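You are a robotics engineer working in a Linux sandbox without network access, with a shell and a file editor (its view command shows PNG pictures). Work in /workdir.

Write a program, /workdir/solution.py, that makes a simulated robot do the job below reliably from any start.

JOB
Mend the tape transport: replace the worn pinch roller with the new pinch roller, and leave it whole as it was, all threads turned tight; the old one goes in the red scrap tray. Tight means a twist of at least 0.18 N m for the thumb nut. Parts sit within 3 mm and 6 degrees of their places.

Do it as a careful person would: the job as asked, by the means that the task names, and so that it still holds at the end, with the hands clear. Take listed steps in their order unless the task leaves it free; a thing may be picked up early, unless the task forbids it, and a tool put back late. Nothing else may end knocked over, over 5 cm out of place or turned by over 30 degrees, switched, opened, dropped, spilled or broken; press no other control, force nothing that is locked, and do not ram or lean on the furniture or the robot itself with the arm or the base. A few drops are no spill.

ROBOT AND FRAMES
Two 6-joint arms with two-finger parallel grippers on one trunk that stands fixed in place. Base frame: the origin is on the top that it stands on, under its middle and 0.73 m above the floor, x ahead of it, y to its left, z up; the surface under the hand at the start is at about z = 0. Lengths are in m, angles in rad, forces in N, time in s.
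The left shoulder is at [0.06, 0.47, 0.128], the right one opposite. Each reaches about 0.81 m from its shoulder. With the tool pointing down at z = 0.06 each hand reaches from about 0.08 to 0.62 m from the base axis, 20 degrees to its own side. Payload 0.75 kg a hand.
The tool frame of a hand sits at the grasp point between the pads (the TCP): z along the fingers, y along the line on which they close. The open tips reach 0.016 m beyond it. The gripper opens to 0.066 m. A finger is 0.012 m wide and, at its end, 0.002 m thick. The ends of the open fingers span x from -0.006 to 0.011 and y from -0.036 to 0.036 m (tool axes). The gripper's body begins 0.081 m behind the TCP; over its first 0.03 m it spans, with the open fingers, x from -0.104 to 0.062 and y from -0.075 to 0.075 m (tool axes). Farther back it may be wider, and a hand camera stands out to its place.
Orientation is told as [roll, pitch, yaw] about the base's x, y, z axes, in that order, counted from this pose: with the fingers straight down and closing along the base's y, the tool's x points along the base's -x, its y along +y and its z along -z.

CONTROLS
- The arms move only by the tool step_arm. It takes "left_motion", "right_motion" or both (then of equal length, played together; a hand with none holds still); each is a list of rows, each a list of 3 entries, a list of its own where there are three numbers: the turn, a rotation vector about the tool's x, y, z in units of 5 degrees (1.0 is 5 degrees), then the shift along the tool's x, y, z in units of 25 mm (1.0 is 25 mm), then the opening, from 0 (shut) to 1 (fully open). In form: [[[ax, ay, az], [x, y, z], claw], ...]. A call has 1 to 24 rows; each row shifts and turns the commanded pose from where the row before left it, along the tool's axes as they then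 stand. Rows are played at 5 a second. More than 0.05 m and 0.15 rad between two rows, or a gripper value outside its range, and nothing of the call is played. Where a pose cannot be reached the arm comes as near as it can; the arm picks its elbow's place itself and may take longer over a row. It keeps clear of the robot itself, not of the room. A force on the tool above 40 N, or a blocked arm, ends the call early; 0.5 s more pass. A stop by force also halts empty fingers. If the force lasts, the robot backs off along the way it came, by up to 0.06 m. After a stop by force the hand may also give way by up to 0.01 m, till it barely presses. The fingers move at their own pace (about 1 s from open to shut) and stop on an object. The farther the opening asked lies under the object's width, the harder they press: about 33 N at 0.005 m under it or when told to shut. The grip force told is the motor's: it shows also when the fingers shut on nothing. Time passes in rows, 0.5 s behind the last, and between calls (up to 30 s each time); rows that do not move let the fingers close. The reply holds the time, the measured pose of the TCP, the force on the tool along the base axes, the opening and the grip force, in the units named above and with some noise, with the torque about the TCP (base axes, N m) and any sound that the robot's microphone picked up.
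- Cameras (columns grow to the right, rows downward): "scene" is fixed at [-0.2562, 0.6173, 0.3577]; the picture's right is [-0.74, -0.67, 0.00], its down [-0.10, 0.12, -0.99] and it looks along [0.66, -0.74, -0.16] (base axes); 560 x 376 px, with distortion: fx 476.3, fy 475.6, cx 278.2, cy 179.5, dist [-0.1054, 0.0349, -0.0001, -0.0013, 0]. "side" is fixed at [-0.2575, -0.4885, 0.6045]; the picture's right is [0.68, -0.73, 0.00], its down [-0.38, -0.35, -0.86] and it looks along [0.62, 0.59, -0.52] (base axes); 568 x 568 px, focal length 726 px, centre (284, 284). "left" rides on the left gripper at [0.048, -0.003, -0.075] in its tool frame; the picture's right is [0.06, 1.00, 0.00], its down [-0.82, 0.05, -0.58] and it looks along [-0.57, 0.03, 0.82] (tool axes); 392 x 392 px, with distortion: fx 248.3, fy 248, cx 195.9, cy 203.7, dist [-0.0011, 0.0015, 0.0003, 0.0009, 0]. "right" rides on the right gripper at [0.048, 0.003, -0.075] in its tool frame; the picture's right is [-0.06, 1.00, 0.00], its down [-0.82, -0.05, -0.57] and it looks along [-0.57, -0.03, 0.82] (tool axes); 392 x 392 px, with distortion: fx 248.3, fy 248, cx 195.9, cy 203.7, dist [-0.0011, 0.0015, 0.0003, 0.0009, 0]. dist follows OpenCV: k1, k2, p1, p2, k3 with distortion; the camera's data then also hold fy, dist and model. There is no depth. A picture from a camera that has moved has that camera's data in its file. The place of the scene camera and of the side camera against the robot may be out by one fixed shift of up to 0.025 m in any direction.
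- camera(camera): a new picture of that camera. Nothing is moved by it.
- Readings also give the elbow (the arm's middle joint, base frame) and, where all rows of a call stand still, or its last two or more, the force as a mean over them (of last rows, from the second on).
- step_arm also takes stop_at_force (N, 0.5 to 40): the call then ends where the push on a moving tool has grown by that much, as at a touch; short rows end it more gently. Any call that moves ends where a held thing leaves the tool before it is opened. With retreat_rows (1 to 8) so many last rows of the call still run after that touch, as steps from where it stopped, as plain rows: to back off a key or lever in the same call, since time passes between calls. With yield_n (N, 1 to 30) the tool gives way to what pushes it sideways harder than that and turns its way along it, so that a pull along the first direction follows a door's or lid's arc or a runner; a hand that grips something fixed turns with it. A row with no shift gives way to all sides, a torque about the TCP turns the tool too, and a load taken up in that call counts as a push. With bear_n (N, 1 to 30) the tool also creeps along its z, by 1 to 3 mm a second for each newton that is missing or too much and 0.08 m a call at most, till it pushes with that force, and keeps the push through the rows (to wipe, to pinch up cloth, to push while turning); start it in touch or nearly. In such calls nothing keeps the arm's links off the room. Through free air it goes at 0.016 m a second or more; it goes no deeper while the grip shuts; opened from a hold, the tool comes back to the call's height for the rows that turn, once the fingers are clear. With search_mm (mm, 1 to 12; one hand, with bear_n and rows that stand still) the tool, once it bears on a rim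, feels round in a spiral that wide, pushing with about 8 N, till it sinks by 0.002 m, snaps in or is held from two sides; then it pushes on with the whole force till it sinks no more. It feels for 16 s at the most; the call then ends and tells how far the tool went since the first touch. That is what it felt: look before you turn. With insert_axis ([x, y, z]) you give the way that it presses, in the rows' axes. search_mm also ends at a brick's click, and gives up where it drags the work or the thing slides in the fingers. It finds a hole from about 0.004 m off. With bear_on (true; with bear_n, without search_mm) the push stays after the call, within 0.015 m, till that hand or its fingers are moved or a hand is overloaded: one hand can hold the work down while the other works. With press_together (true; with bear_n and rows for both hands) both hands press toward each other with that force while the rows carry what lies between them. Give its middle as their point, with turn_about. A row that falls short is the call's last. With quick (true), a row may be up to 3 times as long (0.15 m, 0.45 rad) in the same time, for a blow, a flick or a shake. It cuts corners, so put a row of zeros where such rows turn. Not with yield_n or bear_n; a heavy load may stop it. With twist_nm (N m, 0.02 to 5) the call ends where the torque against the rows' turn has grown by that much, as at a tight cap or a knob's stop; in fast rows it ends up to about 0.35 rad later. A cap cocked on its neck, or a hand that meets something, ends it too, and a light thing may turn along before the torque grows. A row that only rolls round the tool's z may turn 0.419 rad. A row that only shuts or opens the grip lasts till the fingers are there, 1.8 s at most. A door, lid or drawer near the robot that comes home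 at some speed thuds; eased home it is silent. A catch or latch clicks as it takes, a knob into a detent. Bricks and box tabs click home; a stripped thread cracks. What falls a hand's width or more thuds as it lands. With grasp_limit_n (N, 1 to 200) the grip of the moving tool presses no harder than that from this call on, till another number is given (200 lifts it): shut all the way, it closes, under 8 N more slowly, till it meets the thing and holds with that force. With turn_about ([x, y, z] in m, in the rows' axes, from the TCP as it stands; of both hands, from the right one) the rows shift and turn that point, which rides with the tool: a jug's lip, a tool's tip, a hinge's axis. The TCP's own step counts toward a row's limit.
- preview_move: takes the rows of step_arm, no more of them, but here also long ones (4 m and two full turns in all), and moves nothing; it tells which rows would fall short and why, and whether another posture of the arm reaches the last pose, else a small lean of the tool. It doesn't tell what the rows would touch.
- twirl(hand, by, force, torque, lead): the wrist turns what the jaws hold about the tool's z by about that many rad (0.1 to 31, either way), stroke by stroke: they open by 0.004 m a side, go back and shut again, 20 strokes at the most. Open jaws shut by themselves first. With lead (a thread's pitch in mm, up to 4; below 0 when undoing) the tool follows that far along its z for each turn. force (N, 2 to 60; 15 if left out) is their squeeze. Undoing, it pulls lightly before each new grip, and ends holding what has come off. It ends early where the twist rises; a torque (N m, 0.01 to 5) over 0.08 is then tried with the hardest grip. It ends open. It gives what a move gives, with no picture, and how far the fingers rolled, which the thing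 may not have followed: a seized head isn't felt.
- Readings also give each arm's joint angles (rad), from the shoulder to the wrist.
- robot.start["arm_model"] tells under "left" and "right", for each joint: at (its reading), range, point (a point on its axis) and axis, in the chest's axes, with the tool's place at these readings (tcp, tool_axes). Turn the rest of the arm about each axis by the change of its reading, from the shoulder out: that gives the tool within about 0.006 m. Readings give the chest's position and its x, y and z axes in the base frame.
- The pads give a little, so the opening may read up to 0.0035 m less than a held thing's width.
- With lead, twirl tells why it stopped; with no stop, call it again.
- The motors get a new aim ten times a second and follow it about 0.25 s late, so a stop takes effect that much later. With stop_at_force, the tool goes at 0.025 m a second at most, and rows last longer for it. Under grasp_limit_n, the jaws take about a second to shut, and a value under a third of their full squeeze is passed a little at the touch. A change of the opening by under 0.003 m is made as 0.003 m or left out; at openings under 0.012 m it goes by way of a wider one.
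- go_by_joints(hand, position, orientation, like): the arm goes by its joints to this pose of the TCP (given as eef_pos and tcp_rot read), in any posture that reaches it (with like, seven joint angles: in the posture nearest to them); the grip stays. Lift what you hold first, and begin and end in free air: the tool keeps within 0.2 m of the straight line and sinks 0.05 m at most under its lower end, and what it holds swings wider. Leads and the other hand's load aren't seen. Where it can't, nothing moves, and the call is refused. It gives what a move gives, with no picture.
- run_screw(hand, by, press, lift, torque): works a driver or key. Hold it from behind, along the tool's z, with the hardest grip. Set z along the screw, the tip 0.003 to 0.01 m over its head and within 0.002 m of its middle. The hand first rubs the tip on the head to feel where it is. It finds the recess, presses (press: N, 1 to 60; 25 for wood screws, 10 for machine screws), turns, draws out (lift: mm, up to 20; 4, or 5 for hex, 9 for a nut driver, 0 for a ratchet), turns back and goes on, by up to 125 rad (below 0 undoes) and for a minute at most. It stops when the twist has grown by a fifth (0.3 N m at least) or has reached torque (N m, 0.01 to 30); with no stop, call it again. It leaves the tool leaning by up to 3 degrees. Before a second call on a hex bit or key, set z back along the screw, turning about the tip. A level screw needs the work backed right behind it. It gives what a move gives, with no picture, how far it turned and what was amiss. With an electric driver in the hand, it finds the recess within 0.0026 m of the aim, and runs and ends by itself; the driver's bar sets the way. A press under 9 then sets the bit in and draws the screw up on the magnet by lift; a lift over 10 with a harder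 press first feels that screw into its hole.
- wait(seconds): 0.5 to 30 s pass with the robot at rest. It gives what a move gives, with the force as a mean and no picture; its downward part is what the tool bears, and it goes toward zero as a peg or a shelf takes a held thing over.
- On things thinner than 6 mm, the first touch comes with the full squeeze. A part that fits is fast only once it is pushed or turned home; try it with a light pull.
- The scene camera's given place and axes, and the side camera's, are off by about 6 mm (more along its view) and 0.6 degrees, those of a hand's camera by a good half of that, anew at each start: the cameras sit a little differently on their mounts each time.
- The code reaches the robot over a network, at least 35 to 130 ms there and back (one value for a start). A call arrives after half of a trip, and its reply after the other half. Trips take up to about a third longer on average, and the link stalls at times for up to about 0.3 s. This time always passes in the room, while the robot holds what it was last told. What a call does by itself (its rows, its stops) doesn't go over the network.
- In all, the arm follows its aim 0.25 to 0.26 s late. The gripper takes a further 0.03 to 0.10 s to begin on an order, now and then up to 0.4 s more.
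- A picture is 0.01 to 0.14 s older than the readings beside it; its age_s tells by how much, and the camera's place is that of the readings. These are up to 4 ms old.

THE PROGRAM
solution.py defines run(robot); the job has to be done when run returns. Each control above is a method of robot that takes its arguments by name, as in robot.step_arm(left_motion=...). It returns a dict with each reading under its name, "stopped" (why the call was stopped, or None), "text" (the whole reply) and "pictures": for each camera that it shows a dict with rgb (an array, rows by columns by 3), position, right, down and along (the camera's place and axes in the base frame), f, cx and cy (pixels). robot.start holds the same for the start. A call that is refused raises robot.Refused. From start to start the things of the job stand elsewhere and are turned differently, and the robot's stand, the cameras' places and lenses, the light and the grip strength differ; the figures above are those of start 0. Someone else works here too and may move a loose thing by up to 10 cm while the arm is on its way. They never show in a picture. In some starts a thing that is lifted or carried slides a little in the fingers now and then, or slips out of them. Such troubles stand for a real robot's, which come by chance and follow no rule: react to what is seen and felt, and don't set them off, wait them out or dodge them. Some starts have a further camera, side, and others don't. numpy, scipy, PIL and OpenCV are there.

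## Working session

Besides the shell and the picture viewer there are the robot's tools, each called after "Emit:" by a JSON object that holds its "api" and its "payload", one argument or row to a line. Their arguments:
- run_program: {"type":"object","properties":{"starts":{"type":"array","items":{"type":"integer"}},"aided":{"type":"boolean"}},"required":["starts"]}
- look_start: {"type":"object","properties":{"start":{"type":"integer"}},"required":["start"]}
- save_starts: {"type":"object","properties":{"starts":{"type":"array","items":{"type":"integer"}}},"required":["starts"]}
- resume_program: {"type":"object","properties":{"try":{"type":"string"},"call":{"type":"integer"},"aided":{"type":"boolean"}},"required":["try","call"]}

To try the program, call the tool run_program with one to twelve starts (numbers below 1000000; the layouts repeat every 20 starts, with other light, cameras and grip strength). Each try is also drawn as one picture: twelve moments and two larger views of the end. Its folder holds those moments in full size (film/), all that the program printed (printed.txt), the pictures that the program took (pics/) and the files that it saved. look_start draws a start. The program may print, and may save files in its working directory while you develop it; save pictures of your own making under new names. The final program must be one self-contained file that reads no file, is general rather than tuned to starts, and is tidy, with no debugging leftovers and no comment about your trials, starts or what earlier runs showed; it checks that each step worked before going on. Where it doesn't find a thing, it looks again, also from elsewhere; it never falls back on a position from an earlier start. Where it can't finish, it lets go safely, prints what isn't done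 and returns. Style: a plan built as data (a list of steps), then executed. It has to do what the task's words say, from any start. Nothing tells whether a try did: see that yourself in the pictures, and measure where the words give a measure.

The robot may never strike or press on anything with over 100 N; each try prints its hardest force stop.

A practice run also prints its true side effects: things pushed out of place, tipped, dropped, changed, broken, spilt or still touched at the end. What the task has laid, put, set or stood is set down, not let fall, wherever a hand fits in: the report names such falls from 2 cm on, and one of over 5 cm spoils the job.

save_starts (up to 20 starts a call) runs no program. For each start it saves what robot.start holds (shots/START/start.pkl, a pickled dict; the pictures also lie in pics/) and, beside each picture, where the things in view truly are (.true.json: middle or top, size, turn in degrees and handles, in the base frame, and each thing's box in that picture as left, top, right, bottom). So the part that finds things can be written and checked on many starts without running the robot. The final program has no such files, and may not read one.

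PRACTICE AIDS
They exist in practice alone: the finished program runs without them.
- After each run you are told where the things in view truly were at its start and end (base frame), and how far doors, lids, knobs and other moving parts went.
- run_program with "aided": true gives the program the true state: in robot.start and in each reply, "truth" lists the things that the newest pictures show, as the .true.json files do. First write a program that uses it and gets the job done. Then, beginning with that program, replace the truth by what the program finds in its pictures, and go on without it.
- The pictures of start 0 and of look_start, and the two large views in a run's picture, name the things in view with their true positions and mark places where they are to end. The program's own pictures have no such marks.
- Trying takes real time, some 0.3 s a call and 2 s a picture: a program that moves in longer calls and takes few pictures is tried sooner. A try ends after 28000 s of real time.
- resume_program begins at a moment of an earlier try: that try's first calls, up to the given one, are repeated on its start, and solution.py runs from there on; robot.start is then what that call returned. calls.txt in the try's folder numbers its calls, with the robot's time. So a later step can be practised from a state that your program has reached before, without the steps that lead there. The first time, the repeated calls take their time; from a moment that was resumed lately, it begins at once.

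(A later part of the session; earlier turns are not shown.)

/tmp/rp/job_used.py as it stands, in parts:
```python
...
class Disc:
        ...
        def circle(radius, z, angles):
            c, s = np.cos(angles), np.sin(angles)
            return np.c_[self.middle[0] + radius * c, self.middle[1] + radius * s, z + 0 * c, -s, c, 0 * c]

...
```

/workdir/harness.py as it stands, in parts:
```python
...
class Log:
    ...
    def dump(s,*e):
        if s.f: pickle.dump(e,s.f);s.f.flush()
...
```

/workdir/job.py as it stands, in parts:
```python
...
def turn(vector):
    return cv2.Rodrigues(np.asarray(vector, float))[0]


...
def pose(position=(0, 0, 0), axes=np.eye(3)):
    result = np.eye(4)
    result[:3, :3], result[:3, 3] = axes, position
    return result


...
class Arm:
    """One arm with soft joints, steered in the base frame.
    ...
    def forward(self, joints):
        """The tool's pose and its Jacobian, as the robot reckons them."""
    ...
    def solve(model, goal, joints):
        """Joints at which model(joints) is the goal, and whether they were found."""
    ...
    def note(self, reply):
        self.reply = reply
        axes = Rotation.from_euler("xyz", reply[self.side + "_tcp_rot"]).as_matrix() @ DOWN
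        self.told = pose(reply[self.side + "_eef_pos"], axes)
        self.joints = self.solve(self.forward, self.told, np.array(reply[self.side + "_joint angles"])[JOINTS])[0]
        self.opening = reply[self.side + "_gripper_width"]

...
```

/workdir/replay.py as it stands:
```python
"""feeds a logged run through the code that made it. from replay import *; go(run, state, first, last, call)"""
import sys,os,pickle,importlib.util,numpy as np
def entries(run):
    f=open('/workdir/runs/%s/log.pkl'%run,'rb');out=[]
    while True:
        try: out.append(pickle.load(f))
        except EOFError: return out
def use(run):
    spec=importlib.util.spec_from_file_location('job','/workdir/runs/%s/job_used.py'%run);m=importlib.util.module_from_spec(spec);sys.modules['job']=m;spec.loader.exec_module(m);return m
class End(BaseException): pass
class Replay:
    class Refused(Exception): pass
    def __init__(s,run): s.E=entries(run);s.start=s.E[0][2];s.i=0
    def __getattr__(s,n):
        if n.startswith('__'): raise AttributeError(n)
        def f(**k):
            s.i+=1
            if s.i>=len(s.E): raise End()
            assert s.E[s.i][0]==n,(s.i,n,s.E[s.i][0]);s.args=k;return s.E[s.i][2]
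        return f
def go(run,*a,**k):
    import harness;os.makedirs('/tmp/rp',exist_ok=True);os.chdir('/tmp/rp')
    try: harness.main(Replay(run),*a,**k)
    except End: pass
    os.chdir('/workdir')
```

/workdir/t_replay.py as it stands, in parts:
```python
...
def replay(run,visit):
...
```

```bash
cd /workdir; awk '{n=substr($1,2)+0} n>=425 && n<=530' runs/013_start7/log.txt | grep -v ' look ' | cut -c1-180; grep -n 'slid\|slip' runs/013_start7/printed.txt | head
```

```text
c426 t592    accept shield True [(0.97, 121)] [349.3 377.6   8.8] (352 374 foot 9 yaw 1 tilt 0) col 0.37 -0.36 -1.19
c426 t592   take L shield
c426 t592    surround L shield 0.0065
c428 t595     accept shield True [(0.99, 77)] [349.7 377.6   8.8] (352 374 foot 9 yaw 1 tilt 0) col 0.33 -0.26 -0.76
c442 t605    close_on L shield
c443 t606      touch True tool [ 72.  296.2  31.6] Fz -8
c443 t606     gripped 7.5 force 30.4
c443 t606    lift L shield False
c445 t608     held shield True sup 0.98/63 local [ 2.7 -0.1 21.7] tilt 0.3 at [ 69.7 296.3  35.4] 0.9 open 7.5 (353 374 foot 35 yaw 1 tilt 0)
c445 t608  enter L shield
c448 t614   held shield True sup 0.92/63 local [ 2.3 -0.  22.2] tilt 0.3 at [ -0.6   2.3 124.9] 1.3 open 7.5 (327 73 foot 121 yaw 99 tilt 2)
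c450 t616   held shield True sup 0.94/63 local [ 2.3  0.  22.2] tilt 0.3 at [  0.4   2.4 124.6] 0.3 open 7.5 (329 73 foot 124 yaw 98 tilt 0)
c456 t622   touch True tool [  0.5   0.2 138.3] Fz -10
c457 t622   held shield True sup 0.89/64 local [ 1.5  0.  22.2] tilt 4.6 at [  1.3  -2.  116.2] 3.9 open 7.5 (330 70 foot 108 yaw 98 tilt 4)
c460 t625   held shield True sup 0.95/64 local [ 1.3  0.1 22. ] tilt 5.8 at [  1.8   1.6 125.9] 1.0 open 7.5 (330 73 foot 123 yaw 98 tilt 1)
c466 t631   touch True tool [  1.1   2.6 144. ] Fz -6
c467 t631   held shield True sup 0.97/64 local [ 1.2 -0.1 22. ] tilt 6.6 at [  2.3   0.3 122.3] 0.6 open 7.5 (331 72 foot 122 yaw 98 tilt 1)
c467 t631   TROUBLE the shield does not go on
c467 t631  recover
c469 t634   held shield True sup 0.97/64 local [ 1.3 -0.  21.6] tilt 6.4 at [  2.    2.4 160.1] 1.2 open 7.5 (330 72 foot 158 yaw 98 tilt 1)
c469 t634  bring shield .
c469 t634   take L shield
c469 t634   park L shield .
c469 t634    set_down L shield .
c472 t640     held shield True sup 0.95/64 local [ 1.4  0.2 22. ] tilt 5.4 at [ 67.3 297.1  19.5] 5.5 open 7.5 (351 373 foot 9 yaw 0 tilt 6)
c475 t643     touch True tool [ 68.8 298.9  30.9] Fz -18
c475 t643     let_go L shield board
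c476 t644      touch True tool [ 67.8 297.4  29.8] Fz -11
c478 t646     accept shield True [(0.99, 87)] [347.8 378.2   8.7] (350 375 foot 9 yaw 0 tilt 0) col 0.32 -0.22 -0.53
c478 t646   spot L shield
c480 t648    accept shield True [(0.98, 116)] [347.6 378.3   8.7] (350 375 foot 9 yaw 0 tilt 0) col 0.38 -0.34 -1.09
c480 t648   take L shield
c480 t648    surround L shield 0.0065
c482 t649     accept shield True [(0.95, 74)] [347.8 378.2   9.1] (350 375 foot 9 yaw 0 tilt 0) col 0.33 -0.25 -0.65
c489 t655    close_on L shield
c490 t656      touch True tool [ 68.2 299.2  32.6] Fz -10
c490 t656     gripped 7.5 force 30.8
c490 t656    lift L shield False
c492 t658     held shield True sup 0.98/65 local [ 2.4 -0.1 22.9] tilt 0.8 at [ 68.3 297.9  34.9] 0.4 open 7.5 (353 374 foot 33 yaw 0 tilt 0)
c492 t658  enter L shield
c495 t665   held shield True sup 0.80/65 local [ 4.2  0.  28.2] tilt 0.9 at [  2.4  -1.  123.3] 0.9 open 7.5 (331 71 foot 122 yaw 99 tilt 1)
c495 t665   TROUBLE the shield does not go on
c495 t665  recover
c497 t667   held shield True sup 0.92/66 local [ 2.5  0.1 28.1] tilt 2.3 at [  2.6   0.6 151.8] 0.6 open 7.5 (331 71 foot 151 yaw 99 tilt 1)
c497 t667  bring shield .
c497 t667   take L shield
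c497 t667   park L shield .
c497 t667    set_down L shield .
c499 t673     held shield True sup 1.00/64 local [ 2.7 -0.1 27.8] tilt 2.4 at [ 62.5 299.7  19.6] 3.1 open 7.5 (348 375 foot 14 yaw 0 tilt 3)
c501 t675     touch True tool [ 68.9 298.8  37.3] Fz -19
c501 t675     let_go L shield board
c502 t676      touch True tool [ 67.9 298.2  36.4] Fz -12
c504 t678     accept shield True [(0.98, 87)] [349.2 377.9   8.3] (351 375 foot 9 yaw 0 tilt 0) col 0.32 -0.23 -0.52
c504 t678   spot L shield
c506 t679    accept shield True [(0.98, 117)] [349.  378.1   8.4] (351 375 foot 9 yaw 0 tilt 0) col 0.37 -0.35 -1.15
c506 t679   take L shield
c506 t679    surround L shield 0.0065
c508 t681     accept shield True [(0.96, 77)] [349.  377.9   8.6] (351 375 foot 9 yaw 0 tilt 0) col 0.33 -0.25 -0.82
c512 t684    close_on L shield
c513 t685      touch True tool [ 69.4 298.5  30.1] Fz -11
c513 t685     gripped 7.5 force 31.2
c513 t685    lift L shield False
c515 t687     held shield True sup 0.98/63 local [ 2.5 -0.1 20.5] tilt 0.3 at [ 66.9 298.4  37.5] 0.4 open 7.5 (352 374 foot 36 yaw 0 tilt 0)
c515 t687  enter L shield
c518 t693   held shield True sup 0.97/63 local [ 2.2  0.  21. ] tilt 0.2 at [  1.   -0.4 126.4] 1.4 open 7.5 (330 69 foot 123 yaw 98 tilt 2)
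c520 t695   held shield True sup 0.94/63 local [ 2.2  0.1 21.1] tilt 0.2 at [  0.    1.8 123. ] 0.3 open 7.5 (329 71 foot 122 yaw 98 tilt 1)
c526 t701   touch True tool [ -0.3   2.5 136.4] Fz -7
c527 t701   held shield True sup 0.97/58 local [ 2.1  0.1 21.1] tilt 0.3 at [  0.2   0.6 115.4] 0.2 open 7.5 (329 70 foot 115 yaw 98 tilt 0)
c528 t703  touch True tool [ -1.3   3.3 121.8] Fz -6
c529 t703  held shield True sup 0.96/54 local [ 2.1  0.  21.2] tilt 0.3 at [ -0.7   1.4 100.5] 0.1 open 7.5 (328 71 foot 100 yaw 98 tilt 0)
c530 t706  touch True tool [ -1.1   2.6 107.7] Fz -11
6:start_nut right nut: the right nut slipped out of the fingers
8:start_nut left nut: the left nut slipped out of the fingers
```

```bash
cd /workdir; cat > an8.py <<'EOF'
import sys;sys.path.insert(0,'/workdir')
import replay,pickle,numpy as np
from job import *
np.set_printoptions(precision=1,suppress=True,linewidth=200)
def data(run,side):
    E=replay.entries(run)
    class R: start=E[0][2]
    a=Arm(R,side);cmd=a.told.copy();qc=a.joints.copy();out=[]
    for n,(name,k,r) in enumerate(E):
        if name!='step_arm' or side+'_motion' not in k: continue
        q0=a.joints.copy();Q=[qc]
        for row in k[side+'_motion']:
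            cmd=cmd@pose(np.array(row[1])*.025,turn(np.radians(np.array(row[0])*5)))
            qc=a.solve(a.forward,cmd,qc)[0];Q.append(qc)
        a.note(r)
        bad=bool(r['stopped']) or 'short' in r['text']
        if r['stopped']: cmd=a.told.copy();qc=a.joints.copy()
        out.append(dict(n=n,q0=q0,q=a.joints.copy(),Q=np.array(Q),bad=bad,stopped=bool(r['stopped']),F=np.array(r[side+'_contact_force']),T=np.array(r[side+'_torque']),J=a.forward(a.joints)[1],p=a.told[:3,3],open=a.opening))
    return out
if __name__=='__main__':
    D={}
    for s in (0,2,3,5,7,8,11,13,16,18):
        for side in ('left','right'):
            D[s,side]=data('013_start%d'%s,side)
    pickle.dump(D,open('/tmp/D013.pkl','wb'))
EOF
python3 an8.py; cat > /tmp/b.py <<'EOF'
import pickle,numpy as np
np.set_printoptions(precision=1,suppress=True,linewidth=220)
D=pickle.load(open('/tmp/D013.pkl','rb'))
for key,L in D.items():
    up=[[] for _ in range(6)];dn=[[] for _ in range(6)]
    for d in L:
        if d['bad']: break
        res=d['Q'][-1]-d['q'];Q=d['Q']
        for j in range(6):
            w=np.diff(Q[:,j]);w=w[np.abs(w)>2e-4]
            if len(w)>=2 and abs(d['q'][j]-d['q0'][j])>.02 and np.all(np.sign(w[-3:])==np.sign(w[-1])) and np.sign(w[-1])==np.sign(d['q'][j]-d['q0'][j]):
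                (up if w[-1]>0 else dn)[j].append(res[j]*1e3)
    m=lambda x:np.median(x) if len(x) else np.nan
    u=np.array([m(x) for x in up]);v=np.array([m(x) for x in dn])
    print(key,'half',(u-v)/2,'mid',(u+v)/2,'sd',np.array([np.median(np.abs(np.r_[np.array(a)-m(a),np.array(b)-m(b)]))*1.5 if len(a)+len(b) else 0 for a,b in zip(up,dn)]),len(up[1]),len(dn[1]))
EOF
python3 /tmp/b.py
```

```text
(0, 'left') half [ 0.9 14.8  6.4 -4.5  3.7 12.5] mid [-2.  -3.4  2.2  3.  -4.8  2. ] sd [ 2.8 10.1  6.7  5.4  7.   4.8] 20 17
(0, 'right') half [-0.8 13.5  6.8 -2.3  3.8 -0.7] mid [ 4.8 -3.5  0.6 -6.  -2.4  5. ] sd [3.3 4.9 5.7 6.4 4.5 4.3] 11 10
(2, 'left') half [ 0.2 14.7  7.9 -5.3  3.4  8.5] mid [ 4.   1.6 -3.5 -2.7 -1.1  0.2] sd [5.  6.7 4.1 4.5 3.9 9.3] 18 13
(2, 'right') half [ 0.7 11.9  9.9 -2.8  6.3 10.5] mid [ 0.8  0.8 -4.4 -2.9  1.1 -0.2] sd [3.3 4.9 3.9 0.8 3.2 7.3] 20 20
(3, 'left') half [-2.1 16.   7.7  nan  4.6 10. ] mid [ 3.3 -2.5 -4.3  nan  1.9  2.5] sd [2.2 6.5 2.9 3.7 4.2 5.4] 22 18
(3, 'right') half [ 0.  11.7  4.6 -4.6  3.5  2.1] mid [ 2.7 -0.7  0.2 -2.9 -1.8  4.9] sd [4.5 5.8 3.  0.7 4.7 4.6] 11 9
(5, 'left') half [ 0.5  8.3  6.5  nan  4.5 12.6] mid [ 0.6 -2.5 -0.8  nan  1.   1.9] sd [2.4 4.5 3.9 0.  5.6 3.8] 8 6
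(5, 'right') half [ 3.4  7.   7.7 -0.5  3.5  4.6] mid [ -2.9 -11.4  -4.3  11.9  -2.3  -5.4] sd [1.  4.6 2.9 1.6 1.3 1.4] 8 5
(7, 'left') half [ 2.4  9.5  8.9  0.4  4.9 12.7] mid [ 3.4  3.9 -0.7 -9.9  4.7 -1.2] sd [0.1 1.6 1.5 0.  5.8 3. ] 5 3
(7, 'right') half [-2.3 13.8  7.  -0.7  4.7  6.8] mid [ 6.8 -4.6 -4.9  1.4  9.8  3.4] sd [ 3.8  6.3  8.  10.4  5.   9.9] 21 19
(8, 'left') half [-1.  10.7  5.5  7.4  2.8 12.4] mid [ 3.2  3.1 -2.8 -3.8 -1.2  0.5] sd [2.5 3.  1.7 8.3 3.6 5.5] 6 3
(8, 'right') half [ 0.3 15.1  7.1 -1.3  6.3  1.3] mid [ 0.1 -2.2  0.8 -4.9 -2.5 -0.1] sd [3.2 7.5 8.5 5.3 4.2 2.1] 10 10
(11, 'left') half [ 3.8 17.2  7.5  nan  5.8 11.2] mid [-2.4 -6.1  0.6  nan -3.8 -1.2] sd [2.6 6.4 6.4 0.  6.1 5.8] 27 21
(11, 'right') half [3.6 6.6 8.1 nan nan 1.6] mid [-1.3 -4.6 -6.1  nan  nan -1.1] sd [1.3 6.6 6.4 0.  0.  0.7] 3 2
(13, 'left') half [ 1.2 13.1  6.7 -4.9  4.9 10.9] mid [ 0.9 -6.  -2.1  3.1  1.  -4.4] sd [1.7 9.3 6.  1.8 5.4 4.7] 26 15
(13, 'right') half [-1.1 13.5  8.6  nan  5.3  3.2] mid [ 5.4 -3.1  1.5  nan -2.5  1.5] sd [1.2 5.1 3.4 0.  2.4 3.7] 7 8
(16, 'left') half [-0.1  9.6  5.2 -3.   3.4  8.8] mid [ 5.3  2.7 -2.4 -5.4  2.6 -0.2] sd [3.4 2.7 4.  0.3 4.4 4.3] 4 3
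(16, 'right') half [-5.7 10.9  7.3  nan  9.1  1.4] mid [ 8.8  4.2 -8.2  nan  4.8  5.3] sd [ 4.1  3.   1.9  0.   3.5 12.6] 2 4
(18, 'left') half [-0.4 15.6  8.4 -0.8  5.5  7.9] mid [ 4.4 -4.  -1.1 -2.9  0.8  3.9] sd [3.5 7.1 3.3 4.1 4.5 9.6] 30 26
(18, 'right') half [-1.7 13.5  8.  -0.   5.4  8.8] mid [ 3.9  0.5 -4.7  2.2  1.8 -1.3] sd [ 3.1  5.   3.5  4.1  3.7 10.1] 20 17
```

```bash
cd /workdir; cat > /tmp/b.py <<'EOF'
import pickle,numpy as np,cv2
np.set_printoptions(precision=1,suppress=True,linewidth=220)
D=pickle.load(open('/tmp/D013.pkl','rb'))
ims=[]
for key in [(0,'left'),(3,'left'),(7,'left'),(7,'right'),(18,'left'),(2,'right')]:
  L=D[key]
  for j in (0,1,2,4):
    im=np.full((250,390,3),255,np.uint8);cv2.line(im,(0,125),(390,125),(200,200,200))
    for g in(-20,20):cv2.line(im,(0,125+g*3),(390,125+g*3),(230,230,230))
    for d in L:
        if d['bad']: continue
        res=d['Q'][-1]-d['q'];Q=d['Q'];w=np.diff(Q[:,j]);w=w[np.abs(w)>2e-4]
        if len(w)>=2 and abs(d['q'][j]-d['q0'][j])>.02 and np.all(np.sign(w[-3:])==np.sign(w[-1])) and np.sign(w[-1])==np.sign(d['q'][j]-d['q0'][j]):
            r=np.hypot(d['p'][0]-.06,abs(d['p'][1]-(.47 if key[1]=='left' else -.47)))
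            cv2.circle(im,(int(r*650),int(125-res[j]*3e3)),3,(0,0,255) if w[-1]>0 else (255,0,0),-1 if d['n']<300 else 1)
    cv2.putText(im,'%s j%d'%(key,j),(3,15),0,.5,(0,0,0));ims.append(im)
cv2.imwrite('v/a.png',np.vstack([np.hstack(ims[i:i+4]) for i in range(0,len(ims),4)]))
EOF
python3 /tmp/b.py
```

```text
(no output)
```

View /workdir/v/a.png

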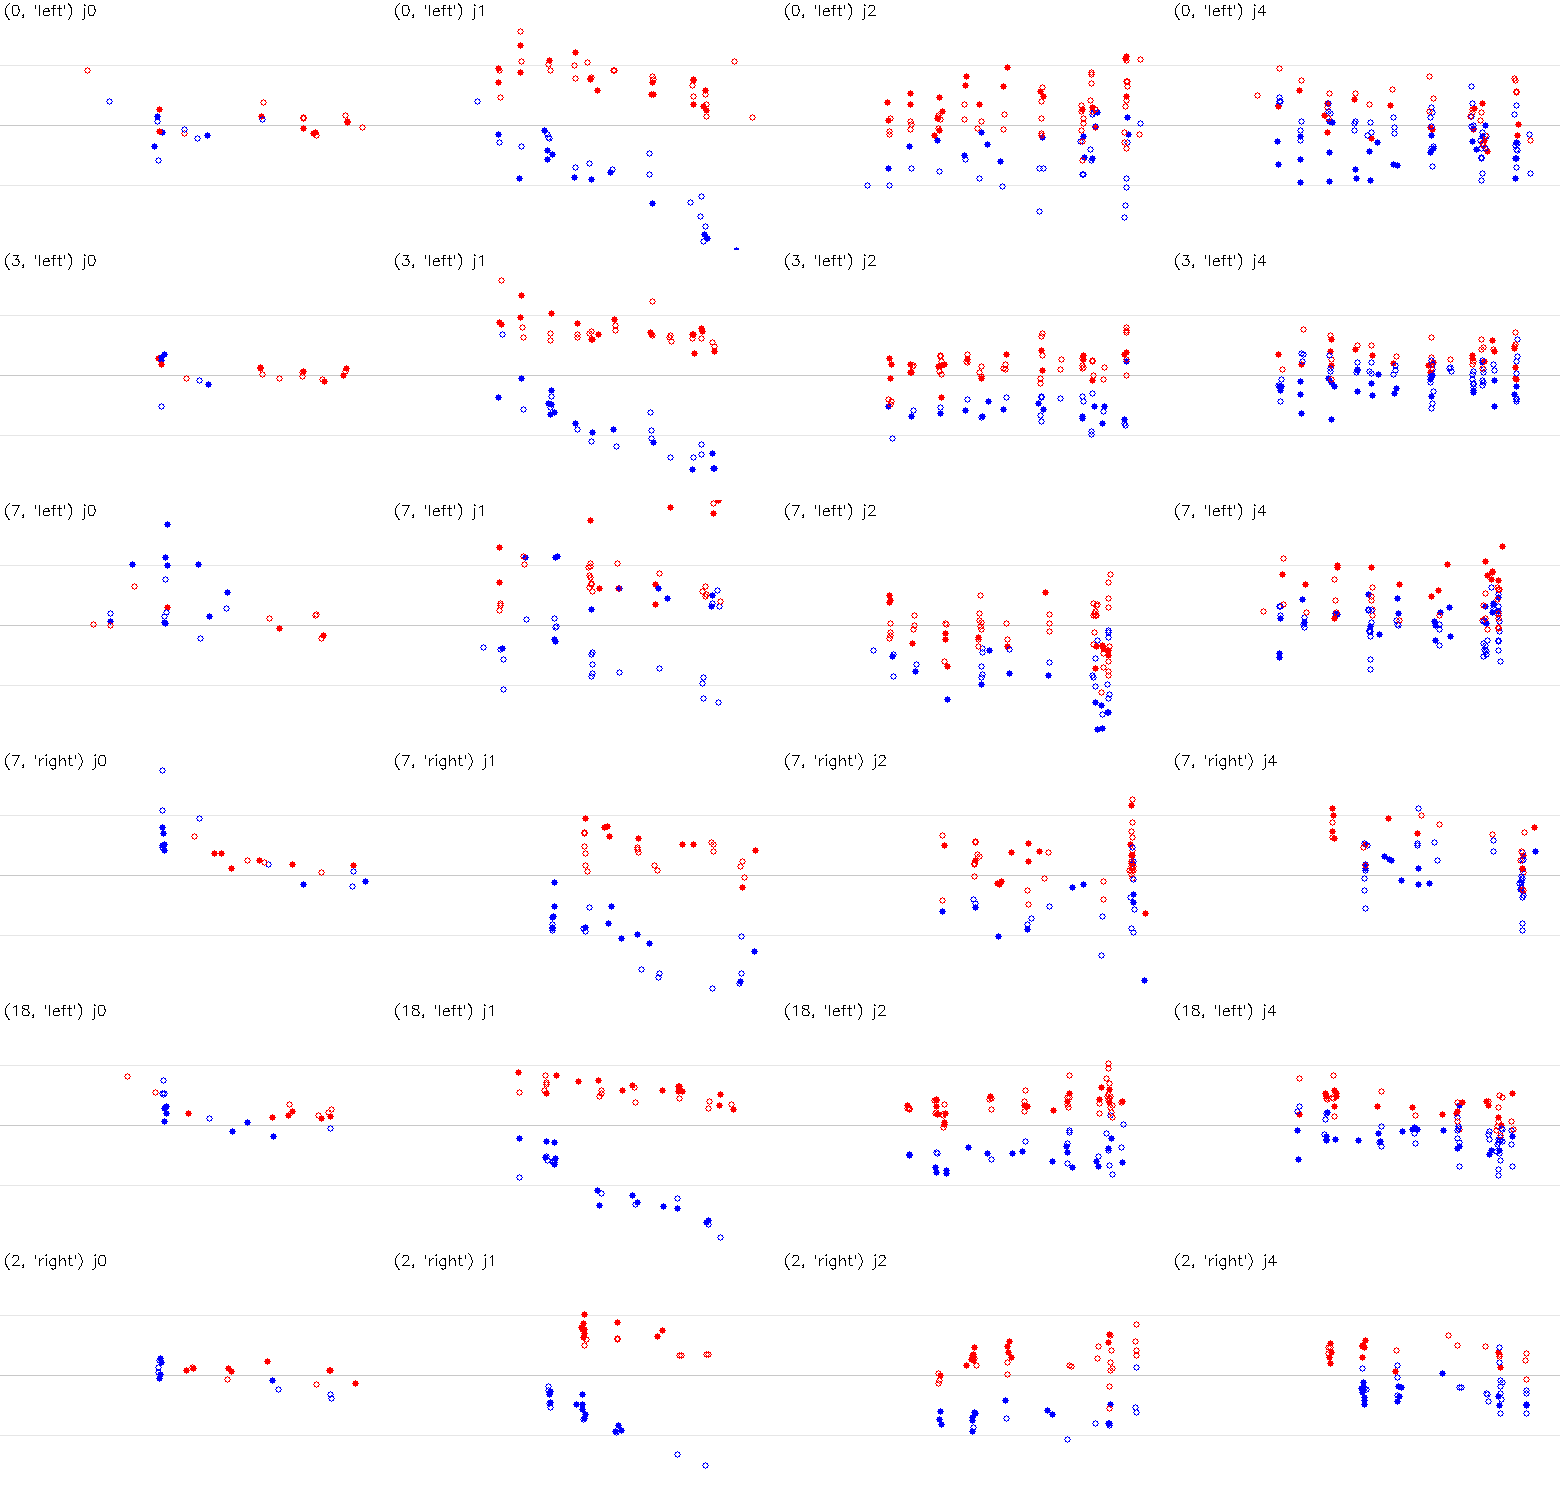

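```bash
cd /workdir; cat > /tmp/b.py <<'EOF'
import pickle,numpy as np,cv2
from scipy.optimize import least_squares
np.set_printoptions(precision=1,suppress=True,linewidth=220)
D=pickle.load(open('/tmp/D013.pkl','rb'))
def rows(key,j):
    L=D[key];X=[];seg=0;out=[]
    for d in L:
        if d['bad']: seg+=1;continue
        res=d['Q'][-1]-d['q'];Q=d['Q'];w=np.diff(Q[:,j]);w=w[np.abs(w)>2e-4]
        if len(w)>=2 and abs(d['q'][j]-d['q0'][j])>.02 and np.all(np.sign(w[-3:])==np.sign(w[-1])) and np.sign(w[-1])==np.sign(d['q'][j]-d['q0'][j]):
            r=np.hypot(d['p'][0]-.06,abs(d['p'][1]-(.47 if key[1]=='left' else -.47)))
            out.append((seg,d['n'],np.sign(w[-1]),r-.35,res[j]*1e3,np.cos(d['q'][1]+d['q'][2]-np.pi/2*0),d['q'][5]))
    X=[];y=[]
    for a,b in zip(out,out[1:]):
        if a[0]==b[0] and b[1]-a[1]<12 and abs(a[6]-b[6])<1:
            f=lambda e:np.array([e[2],e[2]*e[3],e[3]])
            X.append(f(b)-f(a));y.append(b[4]-a[4])
    return np.array(X).reshape(-1,3),np.array(y)
for j in range(6):
    R={k:rows(k,j) for k in D};X=np.vstack([r[0] for r in R.values()]);y=np.concatenate([r[1] for r in R.values()])
    p=least_squares(lambda p:X@p-y,np.zeros(3),loss='soft_l1',f_scale=2).x
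    print('joint',j,len(y),'half,half slope,mid slope',p,'mad',np.median(np.abs(X@p-y))*1.5,'const only',np.median(np.abs(X[:,0]*p[0]-y))*1.5)
    if j in(1,2):
        for k,(X,y) in R.items():
            if len(y)>8:
                q=least_squares(lambda q:np.r_[X@q-y,(q-p)[1:]*.1],p,loss='soft_l1',f_scale=2).x;print('    ',k,len(y),q,round(np.median(np.abs(X@q-y))*1.5,1))
EOF
python3 /tmp/b.py
```

```text
joint 0 108 half,half slope,mid slope [  0.8  13.6 -19.3] mad 4.370723746948869 const only 6.065639516731003
joint 1 537 half,half slope,mid slope [ 16.1  28.5 -63.4] mad 4.494004973787721 const only 7.936713592335334
     (0, 'left') 42 [ 16.9  30.3 -77.1] 4.7
     (0, 'right') 17 [ 15.4  44.1 -61.6] 3.7
     (2, 'left') 30 [ 16.4  23.8 -67.6] 3.4
     (2, 'right') 28 [ 14.9  25.2 -59.7] 1.9
     (3, 'left') 44 [ 17.1  26.2 -56.9] 3.4
     (3, 'right') 16 [ 17.9  27.3 -71.4] 2.6
     (5, 'left') 65 [ 15.   32.3 -64.1] 4.5
     (5, 'right') 10 [ 16.7  35.5 -68.8] 4.4
     (7, 'left') 50 [ 14.8  21.1 -48.9] 6.0
     (7, 'right') 37 [ 17.1  11.  -63.3] 3.8
     (8, 'left') 46 [ 16.9  21.9 -60.3] 4.5
     (8, 'right') 16 [ 14.2  33.7 -57.1] 4.1
     (11, 'left') 31 [ 18.9  12.  -57.9] 4.0
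     (13, 'left') 25 [ 15.7  28.1 -94.2] 5.4
     (13, 'right') 9 [ 15.7   5.7 -57.6] 1.2
     (18, 'left') 31 [ 16.6  35.8 -45.9] 4.1
     (18, 'right') 27 [ 15.6  24.3 -63.1] 3.3
joint 2 795 half,half slope,mid slope [ 7.7  2.3 12.6] mad 5.1432275479009615 const only 5.2818884627566804
     (0, 'left') 81 [ 8.5  0.3 23.9] 7.9
     (0, 'right') 13 [ 6.7 -0.9 43.3] 5.1
     (2, 'left') 55 [ 7.2 -6.9  3.9] 4.5
     (2, 'right') 47 [10.1 -2.4 24.2] 3.4
     (3, 'left') 71 [ 7.6  2.5 14.1] 3.8
     (3, 'right') 16 [ 6.1 -0.2 30.7] 3.2
     (5, 'left') 77 [  7.6   3.6 -10.9] 3.2
     (5, 'right') 11 [  9.5 -10.6  14.8] 5.0
     (7, 'left') 73 [  7.   10.8 -18. ] 4.9
     (7, 'right') 52 [ 7.3 -4.7 19.3] 8.9
     (8, 'left') 72 [ 6.8 -0.5  6.4] 4.5
     (8, 'right') 16 [  6.1  34.5 -26.3] 3.4
     (11, 'left') 38 [ 7.1  9.6 -7.3] 6.6
     (13, 'left') 38 [ 7.4  1.2 59.8] 5.1
     (18, 'left') 64 [ 8.7  2.5 15.7] 3.4
     (18, 'right') 53 [ 7.7  2.8 22.9] 3.3
joint 3 20 half,half slope,mid slope [-0.3 -9.7 22.2] mad 6.4096391631086345 const only 7.932215972594399
joint 4 916 half,half slope,mid slope [ 5.2 -1.7 -9.2] mad 5.365835538668142 const only 5.423498919017394
joint 5 130 half,half slope,mid slope [  1.8  17.4 -34.8] mad 9.148175528607318 const only 10.72868641546345
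```

```bash
cd /workdir; awk '{n=substr($1,2)+0} n>=44 && n<=82' runs/013_start11/log.txt | grep -v touch| cut -c1-150; echo; awk '{n=substr($1,2)+0} n>=670 && n<=712' runs/013_start3/log.txt | grep -v touch| cut -c1-150;  echo; awk '{n=substr($1,2)+0} n>=666 && n<=704' runs/013_start18/log.txt | grep -v touch| cut -c1-150
```

```text
c44 t80  look l sup 0.93 b13 d122/132   tool [  0.3  80.4 130.3] w-2.88 deck [ 0.1 -0.7] 0.1 (335 190 foot 9 yaw -90 tilt 0)
c47 t86  turned True out 3.676 w 2.893 strain Nm 0.10 tz -0.05 open 26.1
c49 t91  look l sup 0.89 b13 d98/112   tool [ -1.5  81.  131. ] w-2.89 deck [ 0.1 -0.7] 0.0 (335 190 foot 9 yaw -90 tilt 0)
c51 t96  turned True out 4.596 w 2.879 strain Nm 0.18 tz 0.0 open 26.1
c53 t100  look l sup 0.90 b13 d118/133   tool [ -0.1  78.8 129.1] w-2.88 deck [ 0.4 -0.7] 0.1 (335 190 foot 9 yaw -90 tilt 0)
c57 t107  turned True out 5.516 w 2.891 strain Nm 0.12 tz -0.11 open 26.1
c59 t111  look l sup 0.91 b13 d99/110   tool [ -1.3  81.1 132. ] w-2.88 deck [ 0.1 -0.8] 0.0 (335 190 foot 9 yaw -90 tilt 0)
c61 t116   TROUBLE the fingers lost the left nut
c61 t116  recover
c64 t120   look l sup 0.95 b26 d167/177   tool [  0.1  81.4 181.9] w2.88 deck [ 0.3 -0.7] -0.0 (335 190 foot 9 yaw -90 tilt 0)
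c64 t120  surround L left nut 0.003
c66 t126   look l sup 0.93 b14 d136/148   tool [ -0.4  80.7 148.3] w0.38 deck [-0.1 -0.4] -0.1 (335 190 foot 9 yaw -90 tilt 0)
c69 t129   look l sup 0.95 b13 d92/98   tool [  0.3  82.7 131.3] w0.38 deck [-0.2 -0.3] -0.1 (335 190 foot 9 yaw -90 tilt 0)
c72 t133  look l sup 0.90 b13 d95/107   tool [ -2.4  82.8 133.1] w-2.89 deck [-0.2 -0.4] -0.1 (335 190 foot 9 yaw -90 tilt 0)
c75 t139   TROUBLE the fingers lost the left nut
c75 t139  recover
c78 t143   look l sup 0.98 b26 d187/192   tool [  2.5  81.5 181.8] w2.89 deck [-0.2 -0.7] 0.0 (335 190 foot 9 yaw -90 tilt 0)
c78 t143  surround L left nut 0.003
c80 t149   look l sup 0.95 b14 d145/154   tool [ -1.6  80.9 148.7] w0.38 deck [-0.2 -0.5] 0.1 (335 190 foot 9 yaw -90 tilt 0)

c670 t961  turned True out 0.257 w 0.591 strain Nm -0.03 tz 0.05 open 26.2
c672 t969  turned True out 0.087 w -0.474 strain Nm -0.18 tz 0.3 open 26.2
c673 t970  twist -0.030 w -0.485 strain Nm -0.19 tz 0.31
c674 t972  twist -0.030 w -0.496 strain Nm -0.20 tz 0.32
c675 t973  twist -0.030 w -0.506 strain Nm -0.20 tz 0.31
c676 t974  twist -0.030 w -0.517 strain Nm -0.20 tz 0.38
c677 t975  twist -0.030 w -0.526 strain Nm -0.22 tz 0.34
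c678 t976  twist -0.030 w -0.536 strain Nm -0.21 tz 0.36
c679 t978  twist -0.030 w -0.547 strain Nm -0.19 tz 0.39
c680 t979  twist -0.030 w -0.556 strain Nm -0.21 tz 0.2
c681 t980  twist -0.030 w -0.566 strain Nm -0.21 tz 0.38
c682 t981  twist -0.030 w -0.575 strain Nm -0.23 tz 0.3
c683 t982  twist -0.030 w -0.583 strain Nm -0.23 tz 0.28
c684 t984  twist -0.030 w -0.591 strain Nm -0.22 tz 0.39
c686 t990   TROUBLE the fingers lost the left nut
c686 t990  recover
c689 t994   look l sup 0.97 b25 d195/201   tool [  9.3  90.7 182.1] w-1.66 deck [-1.9 -1.7] 0.1 (334 88 foot 9 yaw -90 tilt 0)
c689 t994  surround L left nut 0.003
c691 t999   look l sup 0.98 b14 d37/38   tool [  1.1  82.9 149.6] w0.48 deck [-2.2 -1.9] 0.2 (334 88 foot 9 yaw -90 tilt 0)
c694 t1002   look l sup 1.00 b13 d13/13   tool [ -0.1  82.5 129.1] w0.49 deck [-2.2 -1.8] 0.2 (334 88 foot 9 yaw -90 tilt 0)
c698 t1006  look l sup 0.89 b23 d91/105   tool [ -1.5  82.9 131.6] w2.89 deck [-1.6 -1.7] 0.2 (334 88 foot 9 yaw -90 tilt 0)
c700 t1009  turned True out 0.087 w 2.899 strain Nm -0.02 tz 0.03 open 26.2
c701 t1010    !! stopped in row 5 (left hand): the torque grew by the amount asked; the commanded pose is now the measured one
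c701 t1010  turned False out 0.082 w 2.867 strain Nm 0.00 tz -0.2 open 26.2
c702 t1012  twist -0.030 w 2.870 strain Nm -0.34 tz 0.22
c702 t1012  let_go L left nut tape transport
c704 t1015  check_seated L left nut 0.002
c705 t1015   look l sup 0.93 b27 d112/123   tool [  0.6  81.4 170.1] w2.91 deck [-1.6 -1.6] 0.1 (334 88 foot 9 yaw -90 tilt 0)
c705 t1015   gap left nut 0.1 sup 0.96/69 (334 170 foot 111 yaw -131 tilt 0)
c705 t1015  === STEP 24 clear_hands

c670 t916  turned True out 0.604 w 2.741 strain Nm 0.11 tz 0.06 open 26.0
c672 t922  turned True out 0.432 w 1.663 strain Nm 0.05 tz 0.05 open 26.0
c673 t927  turned True out 0.262 w 0.592 strain Nm 0.12 tz 0.06 open 26.0
c675 t934  turned True out 0.091 w -0.484 strain Nm 0.08 tz 0.09 open 26.0
c677 t940  turned True out -0.079 w -1.553 strain Nm 0.14 tz 0.16 open 26.4
c678 t945    !! stopped in row 22 (right hand): the held thing left the tool; the commanded pose is now the measured one
c678 t945   TROUBLE the fingers lost the right nut
c678 t945  recover
c681 t948   look r sup 0.93 b33 d78/86   tool [ -1.2 -71.7 178.2] w-2.44 deck [-0.9  0.4] -1.4 (334 40 foot 9 yaw -91 tilt 0)
c681 t948  surround R right nut 0.003
c683 t953   look r sup 0.96 b12 d40/42   tool [  0.7 -80.9 146.3] w-0.71 deck [-1.2  0. ] -1.5 (334 40 foot 9 yaw -91 tilt 0)
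c686 t956   look r sup 1.00 b12 d20/20   tool [ -0.6 -83.2 129.8] w-0.71 deck [-1.2 -0.1] -1.5 (334 40 foot 9 yaw -91 tilt 0)
c691 t961  look r sup 0.92 b16 d95/105   tool [ -1.1 -82.2 133. ] w2.90 deck [-1.  -0.2] -1.3 (334 40 foot 9 yaw -91 tilt 0)
c693 t964  turned True out -0.079 w 2.900 strain Nm -0.04 tz -0.05 open 26.0
c694 t965    !! stopped in row 5 (right hand): the torque grew by the amount asked; the commanded pose is now the measured one
c694 t965  turned False out -0.084 w 2.872 strain Nm 0.00 tz -0.28 open 26.2
c695 t966  twist -0.030 w 2.876 strain Nm 0.35 tz 0.09
c695 t966  let_go R right nut tape transport
c697 t970  check_seated R right nut 0.002
c698 t970   look r sup 0.96 b22 d121/127   tool [  0.8 -81.4 168.5] w2.91 deck [-0.9 -0.3] -1.3 (334 40 foot 9 yaw -91 tilt 0)
c698 t970   gap right nut 0.1 sup 0.96/69 (332 -42 foot 111 yaw 115 tilt 0)
c698 t970  === STEP 22 start_nut left nut
c698 t970  bring left nut .
c698 t970   spot L left nut
c702 t980    look l sup 1.00 b65 d0/0   tool [-132.9  297.5   83.4] w0.74 deck [-0.9 -0.3] -1.3 (334 40 foot 9 yaw -91 tilt 0)
c702 t980    accept left nut True [(0.96, 66)] [205.8 339.2   8.8] (208 339 foot 9 yaw -66 tilt 0) col 0.33 -0.53 -2.65
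c702 t980   take L left nut
c702 t980    surround L left nut 0.003
c704 t981     look l sup 0.80 b43 d0/0   tool [-130.8  295.5   49.3] w0.74 deck [-0.9 -0.3] -1.3 (334 40 foot 9 yaw -91 tilt 0)
c704 t981     accept left nut True [(0.96, 66)] [205.7 339.2   9. ] (208 339 foot 9 yaw -66 tilt 0) col 0.33 -0.64 -2.59
```

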